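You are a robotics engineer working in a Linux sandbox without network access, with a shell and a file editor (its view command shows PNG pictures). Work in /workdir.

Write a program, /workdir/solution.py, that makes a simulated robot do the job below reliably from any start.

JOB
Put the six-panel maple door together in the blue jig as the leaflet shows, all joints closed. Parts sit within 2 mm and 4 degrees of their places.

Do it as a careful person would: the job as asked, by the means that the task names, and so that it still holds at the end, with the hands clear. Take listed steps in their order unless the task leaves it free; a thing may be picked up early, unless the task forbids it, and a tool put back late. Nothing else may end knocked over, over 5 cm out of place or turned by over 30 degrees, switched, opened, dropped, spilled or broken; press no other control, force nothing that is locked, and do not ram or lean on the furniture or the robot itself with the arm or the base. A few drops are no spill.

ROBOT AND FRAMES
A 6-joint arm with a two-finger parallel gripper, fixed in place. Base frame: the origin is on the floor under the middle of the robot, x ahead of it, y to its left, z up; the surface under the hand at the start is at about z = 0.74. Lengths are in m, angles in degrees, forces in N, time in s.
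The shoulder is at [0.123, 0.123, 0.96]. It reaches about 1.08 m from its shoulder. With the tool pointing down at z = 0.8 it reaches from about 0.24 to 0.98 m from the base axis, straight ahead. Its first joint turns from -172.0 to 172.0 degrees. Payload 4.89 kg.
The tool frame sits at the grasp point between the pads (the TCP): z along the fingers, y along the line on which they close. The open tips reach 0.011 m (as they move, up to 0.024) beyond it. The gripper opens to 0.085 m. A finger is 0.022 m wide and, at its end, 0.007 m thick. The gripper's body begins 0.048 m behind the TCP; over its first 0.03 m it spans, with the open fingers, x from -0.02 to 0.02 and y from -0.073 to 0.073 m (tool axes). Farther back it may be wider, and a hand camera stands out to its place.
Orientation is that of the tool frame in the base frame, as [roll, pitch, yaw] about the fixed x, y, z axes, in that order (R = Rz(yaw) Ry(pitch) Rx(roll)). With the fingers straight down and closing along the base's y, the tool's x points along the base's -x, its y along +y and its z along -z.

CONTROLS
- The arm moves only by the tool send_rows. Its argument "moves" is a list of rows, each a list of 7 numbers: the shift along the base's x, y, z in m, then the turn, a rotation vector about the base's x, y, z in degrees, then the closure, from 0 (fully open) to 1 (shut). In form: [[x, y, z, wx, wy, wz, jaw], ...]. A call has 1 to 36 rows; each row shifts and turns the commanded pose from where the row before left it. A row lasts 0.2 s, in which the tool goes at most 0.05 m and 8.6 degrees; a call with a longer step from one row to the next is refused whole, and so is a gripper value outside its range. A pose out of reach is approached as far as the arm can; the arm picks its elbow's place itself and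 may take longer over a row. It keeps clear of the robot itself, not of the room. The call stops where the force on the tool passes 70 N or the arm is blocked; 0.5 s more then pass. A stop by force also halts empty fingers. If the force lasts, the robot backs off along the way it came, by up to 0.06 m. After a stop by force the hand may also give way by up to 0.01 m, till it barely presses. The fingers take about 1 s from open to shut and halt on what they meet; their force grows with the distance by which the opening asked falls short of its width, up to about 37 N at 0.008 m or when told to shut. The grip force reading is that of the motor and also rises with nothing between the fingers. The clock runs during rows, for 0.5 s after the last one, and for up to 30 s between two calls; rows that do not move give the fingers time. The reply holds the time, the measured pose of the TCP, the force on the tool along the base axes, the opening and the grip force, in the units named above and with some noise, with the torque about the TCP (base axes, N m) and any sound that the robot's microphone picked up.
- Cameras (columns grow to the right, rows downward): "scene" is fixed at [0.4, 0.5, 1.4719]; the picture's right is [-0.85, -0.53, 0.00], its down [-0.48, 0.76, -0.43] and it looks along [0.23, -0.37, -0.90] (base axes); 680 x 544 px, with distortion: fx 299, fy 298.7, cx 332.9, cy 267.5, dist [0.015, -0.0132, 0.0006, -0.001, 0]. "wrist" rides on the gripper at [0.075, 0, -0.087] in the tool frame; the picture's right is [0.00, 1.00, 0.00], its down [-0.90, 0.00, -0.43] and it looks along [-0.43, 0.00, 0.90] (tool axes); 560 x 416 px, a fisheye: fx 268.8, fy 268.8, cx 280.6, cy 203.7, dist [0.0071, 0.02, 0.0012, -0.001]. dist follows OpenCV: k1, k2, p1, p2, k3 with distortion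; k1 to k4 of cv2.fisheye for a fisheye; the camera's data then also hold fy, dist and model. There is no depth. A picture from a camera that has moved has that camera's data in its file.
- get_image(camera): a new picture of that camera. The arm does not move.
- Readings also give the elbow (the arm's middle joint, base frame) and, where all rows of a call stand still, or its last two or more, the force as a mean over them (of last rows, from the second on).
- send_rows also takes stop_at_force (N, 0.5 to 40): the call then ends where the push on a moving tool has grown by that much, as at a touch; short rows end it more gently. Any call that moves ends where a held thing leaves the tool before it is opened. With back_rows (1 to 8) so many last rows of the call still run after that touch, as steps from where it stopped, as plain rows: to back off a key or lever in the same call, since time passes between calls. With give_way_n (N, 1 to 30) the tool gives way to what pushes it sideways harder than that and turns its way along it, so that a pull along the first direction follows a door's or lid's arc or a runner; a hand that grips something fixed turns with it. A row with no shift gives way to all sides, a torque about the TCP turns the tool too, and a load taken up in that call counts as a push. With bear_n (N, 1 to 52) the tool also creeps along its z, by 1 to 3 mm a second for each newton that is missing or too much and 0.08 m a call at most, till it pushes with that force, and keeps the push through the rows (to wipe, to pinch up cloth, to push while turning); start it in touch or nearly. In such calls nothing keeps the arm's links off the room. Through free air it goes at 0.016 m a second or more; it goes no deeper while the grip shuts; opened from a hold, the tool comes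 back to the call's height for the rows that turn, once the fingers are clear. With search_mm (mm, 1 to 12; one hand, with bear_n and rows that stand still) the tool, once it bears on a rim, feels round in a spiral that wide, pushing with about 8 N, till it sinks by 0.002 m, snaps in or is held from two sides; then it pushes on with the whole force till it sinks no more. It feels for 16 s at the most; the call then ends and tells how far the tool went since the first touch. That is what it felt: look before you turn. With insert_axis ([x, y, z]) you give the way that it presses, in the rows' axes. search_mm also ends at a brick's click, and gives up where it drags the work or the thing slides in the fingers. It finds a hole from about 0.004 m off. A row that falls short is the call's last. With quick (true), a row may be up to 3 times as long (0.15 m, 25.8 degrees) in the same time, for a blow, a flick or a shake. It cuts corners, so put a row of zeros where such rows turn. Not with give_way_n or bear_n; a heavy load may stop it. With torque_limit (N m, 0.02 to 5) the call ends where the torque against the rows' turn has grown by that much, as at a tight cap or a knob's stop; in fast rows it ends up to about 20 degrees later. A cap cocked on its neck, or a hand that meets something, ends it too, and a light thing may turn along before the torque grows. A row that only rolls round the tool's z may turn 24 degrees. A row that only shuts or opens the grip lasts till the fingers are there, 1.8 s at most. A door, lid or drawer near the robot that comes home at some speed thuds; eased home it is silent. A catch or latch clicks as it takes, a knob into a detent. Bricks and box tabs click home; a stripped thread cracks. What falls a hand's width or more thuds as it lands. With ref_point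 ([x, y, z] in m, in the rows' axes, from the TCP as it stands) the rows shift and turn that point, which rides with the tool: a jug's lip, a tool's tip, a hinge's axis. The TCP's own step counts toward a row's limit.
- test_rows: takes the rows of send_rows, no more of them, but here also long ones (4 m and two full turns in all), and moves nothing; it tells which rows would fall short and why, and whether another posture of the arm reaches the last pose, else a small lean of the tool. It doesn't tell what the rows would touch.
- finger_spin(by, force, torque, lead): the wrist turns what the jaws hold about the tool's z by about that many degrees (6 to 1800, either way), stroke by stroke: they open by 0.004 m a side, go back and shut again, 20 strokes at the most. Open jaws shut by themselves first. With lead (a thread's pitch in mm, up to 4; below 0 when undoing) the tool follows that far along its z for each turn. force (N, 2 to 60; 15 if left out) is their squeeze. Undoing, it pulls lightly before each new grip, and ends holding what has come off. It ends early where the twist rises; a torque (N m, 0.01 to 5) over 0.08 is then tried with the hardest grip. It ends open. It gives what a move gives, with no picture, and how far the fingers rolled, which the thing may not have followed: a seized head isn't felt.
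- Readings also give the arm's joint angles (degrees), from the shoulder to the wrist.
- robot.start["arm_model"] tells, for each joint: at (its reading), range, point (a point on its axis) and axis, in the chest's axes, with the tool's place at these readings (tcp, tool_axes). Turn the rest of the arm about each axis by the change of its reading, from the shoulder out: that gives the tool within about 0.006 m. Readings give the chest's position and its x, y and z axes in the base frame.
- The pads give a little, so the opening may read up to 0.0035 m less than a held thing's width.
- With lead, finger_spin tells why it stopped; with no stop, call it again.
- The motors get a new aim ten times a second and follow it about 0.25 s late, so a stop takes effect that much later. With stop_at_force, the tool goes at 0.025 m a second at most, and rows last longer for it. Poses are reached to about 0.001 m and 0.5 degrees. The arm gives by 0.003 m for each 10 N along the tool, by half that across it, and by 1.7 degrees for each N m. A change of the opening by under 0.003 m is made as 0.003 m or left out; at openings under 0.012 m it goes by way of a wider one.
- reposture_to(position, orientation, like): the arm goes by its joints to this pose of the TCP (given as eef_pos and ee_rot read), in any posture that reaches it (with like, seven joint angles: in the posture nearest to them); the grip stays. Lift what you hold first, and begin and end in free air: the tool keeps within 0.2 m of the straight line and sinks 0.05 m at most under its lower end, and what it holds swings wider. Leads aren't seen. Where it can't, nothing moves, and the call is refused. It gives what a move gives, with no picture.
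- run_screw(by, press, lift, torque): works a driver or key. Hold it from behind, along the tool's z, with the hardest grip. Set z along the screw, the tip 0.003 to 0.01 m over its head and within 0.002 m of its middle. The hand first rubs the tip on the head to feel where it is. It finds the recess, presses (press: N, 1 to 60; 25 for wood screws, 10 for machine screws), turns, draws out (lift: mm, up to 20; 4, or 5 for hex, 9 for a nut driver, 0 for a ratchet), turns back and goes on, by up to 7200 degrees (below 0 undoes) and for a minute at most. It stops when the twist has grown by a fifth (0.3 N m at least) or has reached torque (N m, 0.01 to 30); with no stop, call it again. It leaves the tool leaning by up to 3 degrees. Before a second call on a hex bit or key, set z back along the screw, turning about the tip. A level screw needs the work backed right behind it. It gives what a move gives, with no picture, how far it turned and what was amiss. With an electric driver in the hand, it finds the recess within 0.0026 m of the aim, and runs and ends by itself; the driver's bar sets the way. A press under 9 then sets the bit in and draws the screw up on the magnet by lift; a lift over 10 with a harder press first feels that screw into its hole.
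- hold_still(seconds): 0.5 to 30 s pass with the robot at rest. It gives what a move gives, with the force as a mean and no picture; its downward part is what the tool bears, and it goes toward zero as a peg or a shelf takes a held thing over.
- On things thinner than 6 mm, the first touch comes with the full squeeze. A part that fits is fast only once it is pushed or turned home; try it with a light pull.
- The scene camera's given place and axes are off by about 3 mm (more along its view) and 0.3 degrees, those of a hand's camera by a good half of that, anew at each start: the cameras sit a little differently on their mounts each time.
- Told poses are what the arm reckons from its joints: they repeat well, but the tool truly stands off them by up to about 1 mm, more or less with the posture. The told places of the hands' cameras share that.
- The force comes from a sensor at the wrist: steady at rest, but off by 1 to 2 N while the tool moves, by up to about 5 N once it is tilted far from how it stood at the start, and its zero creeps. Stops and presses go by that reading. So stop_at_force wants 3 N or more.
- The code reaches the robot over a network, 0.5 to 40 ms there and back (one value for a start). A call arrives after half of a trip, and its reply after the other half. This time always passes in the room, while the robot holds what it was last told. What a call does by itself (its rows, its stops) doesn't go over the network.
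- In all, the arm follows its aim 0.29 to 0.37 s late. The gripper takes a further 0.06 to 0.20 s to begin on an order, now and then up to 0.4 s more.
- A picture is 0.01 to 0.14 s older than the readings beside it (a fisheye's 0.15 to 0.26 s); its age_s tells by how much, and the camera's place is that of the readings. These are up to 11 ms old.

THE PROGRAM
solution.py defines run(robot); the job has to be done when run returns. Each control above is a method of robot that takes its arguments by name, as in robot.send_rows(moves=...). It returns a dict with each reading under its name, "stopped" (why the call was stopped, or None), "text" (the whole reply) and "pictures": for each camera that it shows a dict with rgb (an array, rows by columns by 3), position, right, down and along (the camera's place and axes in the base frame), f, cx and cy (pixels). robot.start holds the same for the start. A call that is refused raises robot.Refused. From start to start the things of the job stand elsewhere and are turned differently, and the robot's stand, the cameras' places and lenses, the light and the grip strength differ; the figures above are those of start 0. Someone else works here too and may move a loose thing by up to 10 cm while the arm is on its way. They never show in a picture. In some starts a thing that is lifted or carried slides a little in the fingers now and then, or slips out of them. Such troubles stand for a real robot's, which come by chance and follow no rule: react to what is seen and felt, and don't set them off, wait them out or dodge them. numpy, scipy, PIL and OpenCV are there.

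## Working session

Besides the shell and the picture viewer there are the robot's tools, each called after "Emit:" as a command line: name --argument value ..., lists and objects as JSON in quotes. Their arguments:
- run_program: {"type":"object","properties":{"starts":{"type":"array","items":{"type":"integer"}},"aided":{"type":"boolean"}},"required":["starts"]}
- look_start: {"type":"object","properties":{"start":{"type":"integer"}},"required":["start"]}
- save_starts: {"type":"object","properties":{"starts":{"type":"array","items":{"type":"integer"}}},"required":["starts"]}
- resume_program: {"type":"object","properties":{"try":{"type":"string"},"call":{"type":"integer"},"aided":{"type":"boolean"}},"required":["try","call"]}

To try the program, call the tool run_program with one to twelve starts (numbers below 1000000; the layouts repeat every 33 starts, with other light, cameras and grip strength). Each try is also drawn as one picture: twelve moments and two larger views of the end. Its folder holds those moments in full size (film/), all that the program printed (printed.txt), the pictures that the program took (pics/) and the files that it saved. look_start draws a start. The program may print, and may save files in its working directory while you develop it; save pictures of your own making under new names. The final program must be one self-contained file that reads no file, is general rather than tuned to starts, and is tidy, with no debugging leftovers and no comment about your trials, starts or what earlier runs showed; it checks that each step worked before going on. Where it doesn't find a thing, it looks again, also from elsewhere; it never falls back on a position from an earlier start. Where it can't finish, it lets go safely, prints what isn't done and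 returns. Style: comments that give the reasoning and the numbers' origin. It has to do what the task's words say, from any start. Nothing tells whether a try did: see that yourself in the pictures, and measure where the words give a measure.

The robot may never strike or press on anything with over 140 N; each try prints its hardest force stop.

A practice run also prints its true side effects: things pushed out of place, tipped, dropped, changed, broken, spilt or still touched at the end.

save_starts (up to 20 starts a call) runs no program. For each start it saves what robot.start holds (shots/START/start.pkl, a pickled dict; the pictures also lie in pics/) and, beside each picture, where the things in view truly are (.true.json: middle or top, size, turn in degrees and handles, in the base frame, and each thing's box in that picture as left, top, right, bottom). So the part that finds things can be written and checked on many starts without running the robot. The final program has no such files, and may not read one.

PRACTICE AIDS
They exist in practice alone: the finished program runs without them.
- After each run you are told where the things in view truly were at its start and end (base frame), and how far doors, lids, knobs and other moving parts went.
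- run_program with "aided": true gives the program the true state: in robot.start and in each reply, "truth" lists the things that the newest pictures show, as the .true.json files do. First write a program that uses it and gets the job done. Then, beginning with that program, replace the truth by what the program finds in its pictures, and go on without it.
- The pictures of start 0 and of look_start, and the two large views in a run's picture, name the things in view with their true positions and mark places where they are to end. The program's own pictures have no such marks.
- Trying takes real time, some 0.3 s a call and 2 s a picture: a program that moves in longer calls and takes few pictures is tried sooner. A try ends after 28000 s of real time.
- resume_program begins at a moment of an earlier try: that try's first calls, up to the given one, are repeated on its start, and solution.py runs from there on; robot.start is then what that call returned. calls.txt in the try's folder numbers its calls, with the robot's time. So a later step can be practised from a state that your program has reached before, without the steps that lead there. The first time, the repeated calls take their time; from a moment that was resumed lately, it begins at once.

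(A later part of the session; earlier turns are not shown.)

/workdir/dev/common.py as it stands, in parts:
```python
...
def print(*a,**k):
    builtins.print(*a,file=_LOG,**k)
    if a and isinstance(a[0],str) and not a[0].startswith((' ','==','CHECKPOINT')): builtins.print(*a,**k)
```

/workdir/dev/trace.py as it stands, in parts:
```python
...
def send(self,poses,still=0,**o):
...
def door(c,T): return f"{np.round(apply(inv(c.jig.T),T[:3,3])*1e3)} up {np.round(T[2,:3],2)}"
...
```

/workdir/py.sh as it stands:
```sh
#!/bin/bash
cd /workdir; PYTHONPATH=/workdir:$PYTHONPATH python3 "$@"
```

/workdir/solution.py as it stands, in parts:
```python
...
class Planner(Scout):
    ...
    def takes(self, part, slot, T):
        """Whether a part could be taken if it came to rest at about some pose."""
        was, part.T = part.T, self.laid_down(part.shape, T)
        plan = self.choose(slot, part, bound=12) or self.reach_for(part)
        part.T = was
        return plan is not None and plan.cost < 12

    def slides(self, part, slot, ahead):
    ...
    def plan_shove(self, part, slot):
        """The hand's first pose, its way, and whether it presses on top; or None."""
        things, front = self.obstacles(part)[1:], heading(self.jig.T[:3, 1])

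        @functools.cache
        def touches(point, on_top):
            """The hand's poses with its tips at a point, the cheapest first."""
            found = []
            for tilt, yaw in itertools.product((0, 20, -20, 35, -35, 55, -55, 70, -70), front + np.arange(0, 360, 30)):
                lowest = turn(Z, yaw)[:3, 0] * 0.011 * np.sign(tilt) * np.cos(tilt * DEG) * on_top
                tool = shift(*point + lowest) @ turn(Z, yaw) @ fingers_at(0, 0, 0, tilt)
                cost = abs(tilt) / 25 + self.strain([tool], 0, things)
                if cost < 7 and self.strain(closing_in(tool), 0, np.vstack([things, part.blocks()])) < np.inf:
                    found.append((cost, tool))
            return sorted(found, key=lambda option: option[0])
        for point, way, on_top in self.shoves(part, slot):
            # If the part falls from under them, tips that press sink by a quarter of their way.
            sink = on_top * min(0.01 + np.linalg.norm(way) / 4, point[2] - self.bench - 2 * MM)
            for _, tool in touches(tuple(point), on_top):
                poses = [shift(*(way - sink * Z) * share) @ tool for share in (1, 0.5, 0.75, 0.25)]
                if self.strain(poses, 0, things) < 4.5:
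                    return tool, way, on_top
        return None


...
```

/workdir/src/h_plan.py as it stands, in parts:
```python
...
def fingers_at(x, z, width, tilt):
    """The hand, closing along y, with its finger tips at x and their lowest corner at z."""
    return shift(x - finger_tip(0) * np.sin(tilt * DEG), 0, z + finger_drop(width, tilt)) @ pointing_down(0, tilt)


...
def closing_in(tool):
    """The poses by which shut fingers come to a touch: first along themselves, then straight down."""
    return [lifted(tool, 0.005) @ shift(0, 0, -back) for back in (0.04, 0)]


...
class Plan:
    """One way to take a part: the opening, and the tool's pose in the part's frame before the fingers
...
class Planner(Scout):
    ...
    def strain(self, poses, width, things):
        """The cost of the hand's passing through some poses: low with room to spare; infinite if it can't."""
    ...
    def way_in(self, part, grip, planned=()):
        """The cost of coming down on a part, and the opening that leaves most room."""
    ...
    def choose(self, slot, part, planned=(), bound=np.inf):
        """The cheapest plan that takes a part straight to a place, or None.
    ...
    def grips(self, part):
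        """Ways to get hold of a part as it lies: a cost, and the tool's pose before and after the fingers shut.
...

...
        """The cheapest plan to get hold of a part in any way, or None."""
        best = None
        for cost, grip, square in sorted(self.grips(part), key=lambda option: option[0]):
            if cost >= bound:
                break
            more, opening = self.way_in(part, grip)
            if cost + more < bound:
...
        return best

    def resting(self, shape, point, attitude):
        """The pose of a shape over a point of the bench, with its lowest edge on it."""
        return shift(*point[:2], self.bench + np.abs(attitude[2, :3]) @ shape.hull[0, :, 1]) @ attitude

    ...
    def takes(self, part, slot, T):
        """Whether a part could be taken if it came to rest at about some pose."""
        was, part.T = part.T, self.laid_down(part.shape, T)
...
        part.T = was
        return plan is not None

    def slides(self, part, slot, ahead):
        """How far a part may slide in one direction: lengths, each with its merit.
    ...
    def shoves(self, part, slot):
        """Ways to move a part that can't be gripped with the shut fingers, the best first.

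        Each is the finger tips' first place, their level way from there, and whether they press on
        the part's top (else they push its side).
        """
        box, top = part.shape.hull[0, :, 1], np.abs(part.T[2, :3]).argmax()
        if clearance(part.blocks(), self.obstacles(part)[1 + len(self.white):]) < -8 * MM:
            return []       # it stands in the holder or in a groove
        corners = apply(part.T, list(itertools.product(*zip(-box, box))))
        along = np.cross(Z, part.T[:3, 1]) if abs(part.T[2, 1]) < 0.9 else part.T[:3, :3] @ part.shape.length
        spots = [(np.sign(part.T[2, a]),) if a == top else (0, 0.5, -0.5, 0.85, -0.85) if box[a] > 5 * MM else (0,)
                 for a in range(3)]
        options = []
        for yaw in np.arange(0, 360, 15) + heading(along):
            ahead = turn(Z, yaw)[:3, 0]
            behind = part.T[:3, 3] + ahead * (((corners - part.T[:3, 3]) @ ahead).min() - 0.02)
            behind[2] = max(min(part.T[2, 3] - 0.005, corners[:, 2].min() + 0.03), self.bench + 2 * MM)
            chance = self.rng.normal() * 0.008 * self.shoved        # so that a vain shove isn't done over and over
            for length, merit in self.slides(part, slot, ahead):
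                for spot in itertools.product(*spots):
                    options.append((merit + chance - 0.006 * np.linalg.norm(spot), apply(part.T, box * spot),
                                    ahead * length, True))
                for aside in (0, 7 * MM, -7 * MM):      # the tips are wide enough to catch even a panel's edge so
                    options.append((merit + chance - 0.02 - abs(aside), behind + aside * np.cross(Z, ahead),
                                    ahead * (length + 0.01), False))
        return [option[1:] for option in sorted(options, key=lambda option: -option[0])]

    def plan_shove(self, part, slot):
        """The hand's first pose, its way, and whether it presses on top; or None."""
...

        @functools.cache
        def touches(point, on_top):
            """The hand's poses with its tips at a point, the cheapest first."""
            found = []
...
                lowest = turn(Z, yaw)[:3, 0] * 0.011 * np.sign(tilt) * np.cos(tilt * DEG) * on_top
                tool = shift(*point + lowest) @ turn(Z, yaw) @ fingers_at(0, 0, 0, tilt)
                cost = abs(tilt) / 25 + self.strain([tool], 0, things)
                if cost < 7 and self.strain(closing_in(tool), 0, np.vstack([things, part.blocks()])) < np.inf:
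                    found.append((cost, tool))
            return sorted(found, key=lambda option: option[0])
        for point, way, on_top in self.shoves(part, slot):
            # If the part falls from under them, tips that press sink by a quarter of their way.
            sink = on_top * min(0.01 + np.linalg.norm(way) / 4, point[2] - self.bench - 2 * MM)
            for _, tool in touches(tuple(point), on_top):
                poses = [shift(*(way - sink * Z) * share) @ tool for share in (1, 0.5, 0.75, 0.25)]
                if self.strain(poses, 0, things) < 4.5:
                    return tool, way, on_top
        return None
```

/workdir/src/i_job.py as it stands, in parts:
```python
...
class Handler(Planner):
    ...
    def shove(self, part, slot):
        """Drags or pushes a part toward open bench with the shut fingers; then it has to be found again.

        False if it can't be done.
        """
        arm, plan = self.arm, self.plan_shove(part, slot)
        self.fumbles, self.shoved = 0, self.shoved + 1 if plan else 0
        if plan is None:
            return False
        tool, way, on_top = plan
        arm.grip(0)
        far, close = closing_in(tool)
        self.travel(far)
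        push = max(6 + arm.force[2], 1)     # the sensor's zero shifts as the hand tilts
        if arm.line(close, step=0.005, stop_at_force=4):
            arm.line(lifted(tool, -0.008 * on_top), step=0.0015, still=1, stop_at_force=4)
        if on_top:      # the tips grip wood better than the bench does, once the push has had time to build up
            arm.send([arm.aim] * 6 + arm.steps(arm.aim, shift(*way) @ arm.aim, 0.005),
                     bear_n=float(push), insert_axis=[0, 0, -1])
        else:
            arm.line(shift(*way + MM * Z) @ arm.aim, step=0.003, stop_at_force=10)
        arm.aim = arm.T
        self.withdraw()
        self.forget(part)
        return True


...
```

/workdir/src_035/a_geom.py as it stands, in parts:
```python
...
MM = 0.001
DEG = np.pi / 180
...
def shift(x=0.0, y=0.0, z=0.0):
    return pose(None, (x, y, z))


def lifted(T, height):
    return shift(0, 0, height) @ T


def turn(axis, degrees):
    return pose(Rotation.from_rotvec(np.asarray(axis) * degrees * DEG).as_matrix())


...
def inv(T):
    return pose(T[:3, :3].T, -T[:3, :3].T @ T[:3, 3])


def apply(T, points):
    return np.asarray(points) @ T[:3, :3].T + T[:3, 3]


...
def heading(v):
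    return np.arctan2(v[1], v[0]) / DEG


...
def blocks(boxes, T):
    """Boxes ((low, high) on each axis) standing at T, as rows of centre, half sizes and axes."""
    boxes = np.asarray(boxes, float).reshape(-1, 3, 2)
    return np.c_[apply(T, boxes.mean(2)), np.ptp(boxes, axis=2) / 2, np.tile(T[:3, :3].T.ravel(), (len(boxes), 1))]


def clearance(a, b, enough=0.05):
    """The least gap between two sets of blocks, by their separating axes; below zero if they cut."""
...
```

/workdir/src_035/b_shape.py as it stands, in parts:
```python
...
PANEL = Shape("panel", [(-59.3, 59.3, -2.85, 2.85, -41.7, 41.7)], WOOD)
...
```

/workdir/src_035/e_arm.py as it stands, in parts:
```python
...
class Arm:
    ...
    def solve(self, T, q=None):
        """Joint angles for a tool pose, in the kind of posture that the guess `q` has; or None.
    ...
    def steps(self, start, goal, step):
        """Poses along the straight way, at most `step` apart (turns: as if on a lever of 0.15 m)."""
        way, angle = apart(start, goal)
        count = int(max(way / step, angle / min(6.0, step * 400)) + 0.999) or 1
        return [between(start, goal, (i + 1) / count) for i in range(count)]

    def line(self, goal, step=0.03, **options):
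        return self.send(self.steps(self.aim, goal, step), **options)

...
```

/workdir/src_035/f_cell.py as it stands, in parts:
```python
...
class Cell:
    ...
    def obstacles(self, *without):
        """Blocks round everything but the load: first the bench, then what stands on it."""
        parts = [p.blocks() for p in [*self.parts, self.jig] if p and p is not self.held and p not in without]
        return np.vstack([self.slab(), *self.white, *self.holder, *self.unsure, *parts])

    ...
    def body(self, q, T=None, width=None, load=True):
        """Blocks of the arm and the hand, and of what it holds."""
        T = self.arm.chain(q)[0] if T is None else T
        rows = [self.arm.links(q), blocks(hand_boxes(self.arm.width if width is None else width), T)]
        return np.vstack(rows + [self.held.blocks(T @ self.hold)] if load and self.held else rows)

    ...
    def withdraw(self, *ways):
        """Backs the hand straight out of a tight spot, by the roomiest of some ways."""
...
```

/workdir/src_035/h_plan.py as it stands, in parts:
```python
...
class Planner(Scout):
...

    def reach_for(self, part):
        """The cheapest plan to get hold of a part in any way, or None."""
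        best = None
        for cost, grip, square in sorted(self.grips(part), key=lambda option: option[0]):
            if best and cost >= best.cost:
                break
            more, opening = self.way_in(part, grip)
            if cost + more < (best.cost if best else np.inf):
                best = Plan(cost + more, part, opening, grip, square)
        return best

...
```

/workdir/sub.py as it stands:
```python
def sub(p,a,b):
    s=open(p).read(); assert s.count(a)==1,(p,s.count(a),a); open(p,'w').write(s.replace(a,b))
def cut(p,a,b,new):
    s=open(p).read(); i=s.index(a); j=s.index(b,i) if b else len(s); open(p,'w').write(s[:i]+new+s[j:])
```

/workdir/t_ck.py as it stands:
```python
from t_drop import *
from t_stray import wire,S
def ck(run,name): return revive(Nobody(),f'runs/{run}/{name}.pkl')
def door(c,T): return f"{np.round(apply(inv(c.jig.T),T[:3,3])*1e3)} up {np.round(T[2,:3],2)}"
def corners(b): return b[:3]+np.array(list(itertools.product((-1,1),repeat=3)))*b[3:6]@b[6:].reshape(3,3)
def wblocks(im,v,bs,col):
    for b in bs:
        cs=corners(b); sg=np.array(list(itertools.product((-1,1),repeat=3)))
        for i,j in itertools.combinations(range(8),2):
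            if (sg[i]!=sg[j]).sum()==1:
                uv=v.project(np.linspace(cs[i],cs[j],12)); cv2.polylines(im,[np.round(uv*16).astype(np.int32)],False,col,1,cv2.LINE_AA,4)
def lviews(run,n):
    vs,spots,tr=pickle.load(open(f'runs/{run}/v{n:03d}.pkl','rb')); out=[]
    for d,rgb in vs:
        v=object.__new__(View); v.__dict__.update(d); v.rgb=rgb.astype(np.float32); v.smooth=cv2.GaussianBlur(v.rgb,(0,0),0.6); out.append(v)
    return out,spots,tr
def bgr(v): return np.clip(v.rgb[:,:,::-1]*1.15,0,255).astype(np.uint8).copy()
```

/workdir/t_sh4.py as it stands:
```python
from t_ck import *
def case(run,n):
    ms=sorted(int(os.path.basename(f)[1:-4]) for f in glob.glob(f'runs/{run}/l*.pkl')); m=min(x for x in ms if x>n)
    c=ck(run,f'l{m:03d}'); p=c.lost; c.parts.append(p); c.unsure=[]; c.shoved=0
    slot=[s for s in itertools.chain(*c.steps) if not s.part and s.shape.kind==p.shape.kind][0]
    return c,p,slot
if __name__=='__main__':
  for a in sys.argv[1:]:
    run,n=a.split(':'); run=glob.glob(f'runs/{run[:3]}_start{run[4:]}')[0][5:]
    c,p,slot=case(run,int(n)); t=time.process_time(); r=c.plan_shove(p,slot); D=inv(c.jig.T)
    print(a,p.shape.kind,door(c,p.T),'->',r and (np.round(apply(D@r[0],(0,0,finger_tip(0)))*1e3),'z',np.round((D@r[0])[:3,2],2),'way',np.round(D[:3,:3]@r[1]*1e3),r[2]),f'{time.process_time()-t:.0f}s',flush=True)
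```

```bash
cd /workdir && cat > /tmp/ed2.py <<'EOF'
from sub import *
H='src/h_plan.py'
cut(H,'''    def reach_for(self, part):''','''    def resting(self''','''    def reach_for(self, part, bound=np.inf):
        """The cheapest plan to get hold of a part in any way, or None."""
        best = None
        for cost, grip, square in sorted(self.grips(part), key=lambda option: option[0]):
            if cost >= bound:
                break
            more, opening = self.way_in(part, grip)
            if cost + more < bound:
                best, bound = Plan(cost + more, part, opening, grip, square), cost + more
        return best

''')
sub(H,'''        plan = self.choose(slot, part, bound=12) or self.reach_for(part)
        part.T = was
        return plan is not None and plan.cost < 12
''','''        plan = self.reach_for(part, 2) or self.choose(slot, part, bound=12 if part.shape is PANEL else 7)
        part.T = was
        return plan is not None
''')
sub(H,'''            for tilt, yaw in itertools.product((0, 20, -20, 35, -35, 55, -55, 70, -70), front + np.arange(0, 360, 30)):
''','''            for tilt, yaw in itertools.product(np.union1d(tilts, -tilts), front + np.arange(0, 360, 30)):
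''')
sub(H,'''        things, front = self.obstacles(part)[1:], heading(self.jig.T[:3, 1])
''','''        things, front, tilts = self.obstacles(part)[1:], heading(self.jig.T[:3, 1]), np.array([0, 20, 35, 55, 70, 82])
''')
EOF
./py.sh /tmp/ed2.py && cat > /tmp/v.py <<'EOF'
from t_sh4 import *
for run,n in (('035_start201',877),('035_start202',765)):
    c,p,slot=case(run,n); D=inv(c.jig.T)
    print(run,door(c,p.T),'jig',c.jig.T[:3,3])
    for w in c.white: print('  white',np.round(apply(D,corners(w[0]))*1e3).astype(int).tolist())
    for yaw in range(0,360,15):
        a=c.jig.T[:3,:3]@turn(Z,yaw)[:3,0]; s=c.slides(p,slot,a)
        if s: print('  ',yaw,[(round(l*1e3),round(m,2)) for l,m in s][-3:])
    things=c.obstacles(p)[1:]; box=p.shape.half
    for sx,sz in itertools.product((0,.85,-.85),(0,.5,-.5,.85,-.85)):
        pt=apply(p.T,box*[sx,np.sign(p.T[2,1]),sz]); best=(-9,)
        for tilt,yaw in itertools.product((0,10,-10,20,-20,35,-35,55,-55),range(0,360,15)):
            tool=shift(*pt)@turn(Z,yaw+heading(c.jig.T[:3,0]))@fingers_at(0,0,0,tilt); q=c.arm.solve(tool)
            if q is not None:
                b=c.body(q,tool,0,load=False); best=max(best,(round(clearance(b,things)*1e3,1),tilt,yaw,round(clearance(b,things[len(c.white):])*1e3,1)))
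        print('   spot',np.round(apply(D,pt)*1e3),best)
EOF
./py.sh /tmp/v.py | sed 's/np.float64//g'
```

```text
035_start201 [139. -70.   9.] up [-0.01  0.99 -0.17] jig [0.79 0.25 0.74]
  white [[-635, -420, 0], [-635, -420, 140], [-635, -260, 0], [-635, -260, 140], [-485, -420, 0], [-485, -420, 140], [-485, -260, 0], [-485, -260, 140]]
  white [[146, -301, -85], [142, -436, 205], [150, -112, 3], [147, -247, 293], [646, -313, -85], [643, -448, 205], [651, -124, 3], [648, -259, 293]]
   180 [(75, (-0.08)), (100, (-0.08)), (125, (-0.07))]
   spot [139. -70.  12.] (-9,)
   spot [138. -91.   9.] (-9,)
   spot [141. -50.  16.] ((-4.7), -10, 270, (-2.2))
   spot [ 136. -105.    6.] (-9,)
   spot [142. -35.  18.] ((-1.5), -20, 240, (-1.5))
   spot [189. -74.  12.] (-9,)
   spot [188. -95.   8.] (-9,)
   spot [191. -54.  15.] ((-7.8), -10, 225, (-7.8))
   spot [ 187. -109.    6.] (-9,)
   spot [192. -39.  18.] (-9,)
   spot [ 89. -66.  13.] ((-5.3), -10, 300, (-4.5))
   spot [ 87. -87.   9.] ((-8.1), 20, 30, (-8.1))
   spot [ 90. -46.  16.] ((-5.0), 20, 60, (-5.0))
   spot [  86. -101.    7.] ((-6.4), 20, 30, (-6.4))
   spot [ 92. -32.  19.] ((2.1), -20, 255, (2.1))
035_start202 [152. -72.  26.] up [-0.03  0.98  0.21] jig [0.69 0.15 0.74]
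  white [[36, -268, -85], [23, -402, 205], [54, -80, 3], [41, -215, 293], [511, -314, -85], [498, -448, 205], [529, -126, 3], [516, -261, 293]]
  white [[-643, -427, 0], [-643, -427, 140], [-643, -267, 0], [-643, -267, 140], [-493, -427, 0], [-493, -427, 140], [-493, -267, 0], [-493, -267, 140]]
   0 [(50, (-0.04))]
   spot [152. -71.  29.] ((0.1), 10, 90, (1.7))
   spot [150. -91.  33.] ((-8.3), 0, 120, (-8.3))
   spot [153. -51.  24.] ((0.8), 20, 120, (7.0))
   spot [ 149. -106.   36.] (-9,)
   spot [154. -37.  21.] ((-2.0), 20, 75, (-2.0))
   spot [202. -75.  27.] ((-0.6), 10, 120, (1.4))
   spot [200. -96.  31.] ((-7.4), 0, 120, (-7.4))
   spot [204. -55.  23.] ((1.5), 20, 135, (9.5))
   spot [ 199. -110.   35.] (-9,)
   spot [205. -41.  19.] ((-1.2), 35, 150, (-1.2))
   spot [102. -67.  30.] ((-0.8), 10, 75, (2.2))
   spot [100. -87.  34.] ((-6.8), 0, 75, (-6.8))
   spot [103. -47.  26.] ((-2.8), 20, 60, (2.6))
   spot [  99. -101.   38.] (-9,)
   spot [104. -32.  22.] ((0.2), 20, 75, (0.2))
```

```bash
cd /workdir && (./py.sh t_sh4.py 035_198:336 035_199:225 035_203:598 035_203:801 > /tmp/a.txt 2>&1 &  ./py.sh t_sh4.py 035_202:403 035_201:173 035_204:300 035_204:729 035_209:707 > /tmp/b.txt 2>&1; wait); cat /tmp/a.txt /tmp/b.txt | sed 's/array//g; s/  */ /g'
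```

```text
035_198:336 panel [79. 19. 70.] up [ 1. -0.01 0. ] -> (([ 79., 15., 140.]), 'z', ([ 0. , -0.94, -0.34]), 'way', ([-24., 71., -0.]), True) 33s
035_199:225 panel [-69. 22. 70.] up [-1. 0.01 -0. ] -> (([-70., 19., 140.]), 'z', ([-0. , -0.94, -0.34]), 'way', ([-3., 50., -0.]), True) 34s
035_203:598 panel [-80. 16. 70.] up [ 1. -0.05 0.01] -> (([-142., 23., 47.]), 'z', ([ 0. , -0.57, -0.82]), 'way', ([60., -1., 0.]), False) 74s
035_203:801 panel [-55. 18. 70.] up [1. 0.01 0. ] -> (([-76., 15., 140.]), 'z', ([ 0. , -0.94, -0.34]), 'way', ([-45., 89., -0.]), True) 71s
035_202:403 muntin [ 2. 25. 27.] up [-0.01 -0.89 -0.46] -> (([ 5., 24., 45.]), 'z', ([ 0.41, -0.71, -0.57]), 'way', ([ 2., 100., 0.]), True) 38s
035_201:173 rail [406. -47. 9.] up [ 0. -1. 0.] -> (([411., -55., 25.]), 'z', ([ 0.29, -0.5 , -0.82]), 'way', ([ 3., 150., 0.]), True) 28s
035_204:300 panel [130. 13. 73.] up [-0.39 -0.01 -0.92] -> (([111., 8., 120.]), 'z', ([-0.41, -0.71, -0.57]), 'way', ([ 0., 50., 0.]), True) 58s
035_204:729 panel [-35. 23. 54.] up [-0. -0.01 1. ] -> (([-35., 17., 104.]), 'z', ([ 0. , -0.82, -0.57]), 'way', ([24., 97., 0.]), True) 129s
035_209:707 panel [158. 66. 21.] up [0. 0.88 0.47] -> (([158., 57., 27.]), 'z', ([-0. , -0.34, -0.94]), 'way', ([-114., 51., 0.]), True) 7s
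```

```bash
cd /workdir && cat > /tmp/v.py <<'EOF'
from t_sh4 import *
c,p,slot=case('035_start203',598); D=inv(c.jig.T); things=c.obstacles(p)[1:]; box=p.shape.half
print([ (q.shape.kind,door(c,q.T)) for q in c.parts if not q.fitted])
for sz in (0,.85,-.85):
    point=apply(p.T,box*[np.sign(p.T[2,0]),0,sz]); print(np.round(apply(D,point)*1e3,1))
    for tilt,yaw in itertools.product((55,70,82,-70,-82),(90,270)):
        yaw+=heading(c.jig.T[:3,0])
        lowest = turn(Z, yaw)[:3, 0] * 0.011 * np.sign(tilt) * np.cos(tilt * DEG)
        tool = shift(*point + lowest) @ turn(Z, yaw) @ fingers_at(0, 0, 0, tilt); q=c.arm.solve(tool)
        if (D@tool)[1,2]>0: continue
        print('  ',tilt,None if q is None else (np.round(q/DEG),np.round([clearance(b[None],things)*1e3 for b in c.body(q,tool,0,load=False)],1)),c.strain([tool],0,things),c.strain(closing_in(tool), 0, np.vstack([things, p.blocks()])))
EOF
./py.sh /tmp/v.py | sed 's/array//g; s/  */ /g'
```

```text
[('stile', '[-10. 203. 22.] up [ 0. 0. -1.]'), ('panel', '[-362. 225. 50.] up [0. 0. 1.]'), ('panel', '[-114. -126. 3.] up [-0. 1. -0.]'), ('panel', '[-80. 16. 70.] up [ 1. -0.05 0.01]')]
[-80.4 12.7 129.3]
 55 None inf inf
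 70 None inf inf
 82 None inf inf
 -70 (([ 4., 48., 112., 230., 94., 1.]), ([50. , 30.4, 47.1, 50. , 50. , -4.5, -4.5, 3.2, 3.1, 28.4, 28.3, 50. , 50. , 50. , 50. , 49.2])) inf inf
 -82 (([ 4., 56., 109., 247., 94., 1.]), ([38.3, 26.3, 39.8, 40.1, 50. , 0. , 0. , 7.4, 7.4, 36.5, 36.5, 50. , 50. , 50. , 48.2, 19.1])) inf inf
[-45. 12.3 129.5]
 55 None inf inf
 70 None inf inf
 82 None inf inf
 -70 (([ 8., 48., 110., 228., 98., 3.]), ([50. , 23.6, 50. , 50. , 50. , -4.5, -4.3, 3.1, 2.8, 28. , 28. , 50. , 50. , 50. , 50. , 50. ])) inf inf
 -82 (([ 9., 57., 107., 245., 99., 1.]), ([45. , 13.8, 34.6, 36.9, 50. , -0.1, -0.3, 7. , 7. , 36.1, 36.1, 50. , 50. , 50. , 49.1, 20.6])) inf inf
[-115.8 13. 129.1]
 55 None inf inf
 70 None inf inf
 82 None inf inf
 -70 (([ -0., 47., 114., 232., 90., -0.]), ([50. , -0.8, 27.6, 50. , 50. , -3.9, -3.9, 3.7, 3.7, 28.7, 28.7, 50. , 50. , 50. , 50. , 47.3])) inf inf
 -82 (([ -0., 56., 111., 249., 90., -0.]), ([ 0.1, -1. , 10.8, 41.7, 50. , 0.5, 0.5, 7.7, 7.9, 36.8, 36.8, 50. , 50. , 50. , 47.3, 18.2])) inf inf
```

```bash
cd /workdir && cat > /tmp/ed3.py <<'EOF'
from sub import *
H='src/h_plan.py'
sub(H,'''        spots = [(np.sign(part.T[2, a]),) if a == top else (0, 0.5, -0.5, 0.85, -0.85) if box[a] > 5 * MM else (0,)
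                 for a in range(3)]
''','''        spots = [(np.sign(part.T[2, a]),) if a == top else (0, 0.45, -0.45, 0.85, -0.85) for a in range(3)]
''')
EOF
./py.sh /tmp/ed3.py && ./py.sh t_sh4.py 035_203:598 | sed 's/array//g; s/  */ /g'; python3 build.py e5 drop e8 e10
```

```text
035_203:598 panel [-80. 16. 70.] up [ 1. -0.05 0.01] -> (([-142., 23., 47.]), 'z', ([ 0. , -0.57, -0.82]), 'way', ([60., -1., 0.]), False) 81s
2492 lines
```

```bash
cd /workdir && cat > /tmp/ed4.py <<'EOF'
from sub import *
H='src/h_plan.py'; J='src/i_job.py'
sub(H,'''        """The hand's first pose, its way, and whether it presses on top; or None."""''','''        """The hand's first pose, its way, whether it presses on top and whether it follows that top down; or None."""''')
cut(H,'''            # If the part falls from under them''','''            for _, tool in touches''','''            # Tips that follow a low part sink by a quarter of their way, if it falls from under them.
            follows = on_top and point[2] < self.bench + 0.06
            sink = follows * min(0.01 + np.linalg.norm(way) / 4, point[2] - self.bench - 2 * MM)
''')
sub(H,'return tool, way, on_top\n','return tool, way, on_top, follows\n')
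sub(J,'tool, way, on_top = plan','tool, way, on_top, follows = plan')
cut(J,'''        if on_top:      # the tips grip wood''','''        arm.aim = arm.T
        self.withdraw()''','''        if follows:     # the tips grip wood better than the bench does, once the push has had time to build up
            arm.send([arm.aim] * 6 + arm.steps(arm.aim, shift(*way) @ arm.aim, 0.005),
                     bear_n=float(push), insert_axis=[0, 0, -1])
        elif on_top:    # the arm's give over 1.2 mm makes a push of 4 to 8 N
            arm.line(lifted(arm.aim, -1.2 * MM), still=1)
            arm.line(shift(*way) @ arm.aim, step=0.003, stop_at_force=15)
        else:
            arm.line(shift(*way + MM * Z) @ arm.aim, step=0.003, stop_at_force=10)
''')
EOF
./py.sh /tmp/ed4.py && ./py.sh t_sh4.py 035_203:598 | sed 's/array//g; s/  */ /g'; python3 build.py e5 drop e8 e10
```

```text
035_203:598 panel [-80. 16. 70.] up [ 1. -0.05 0.01] -> (([-80., 12., 140.]), 'z', ([ 0. , -0.99, -0.14]), 'way', ([ 1., 75., -0.]), True) 62s
2496 lines
```

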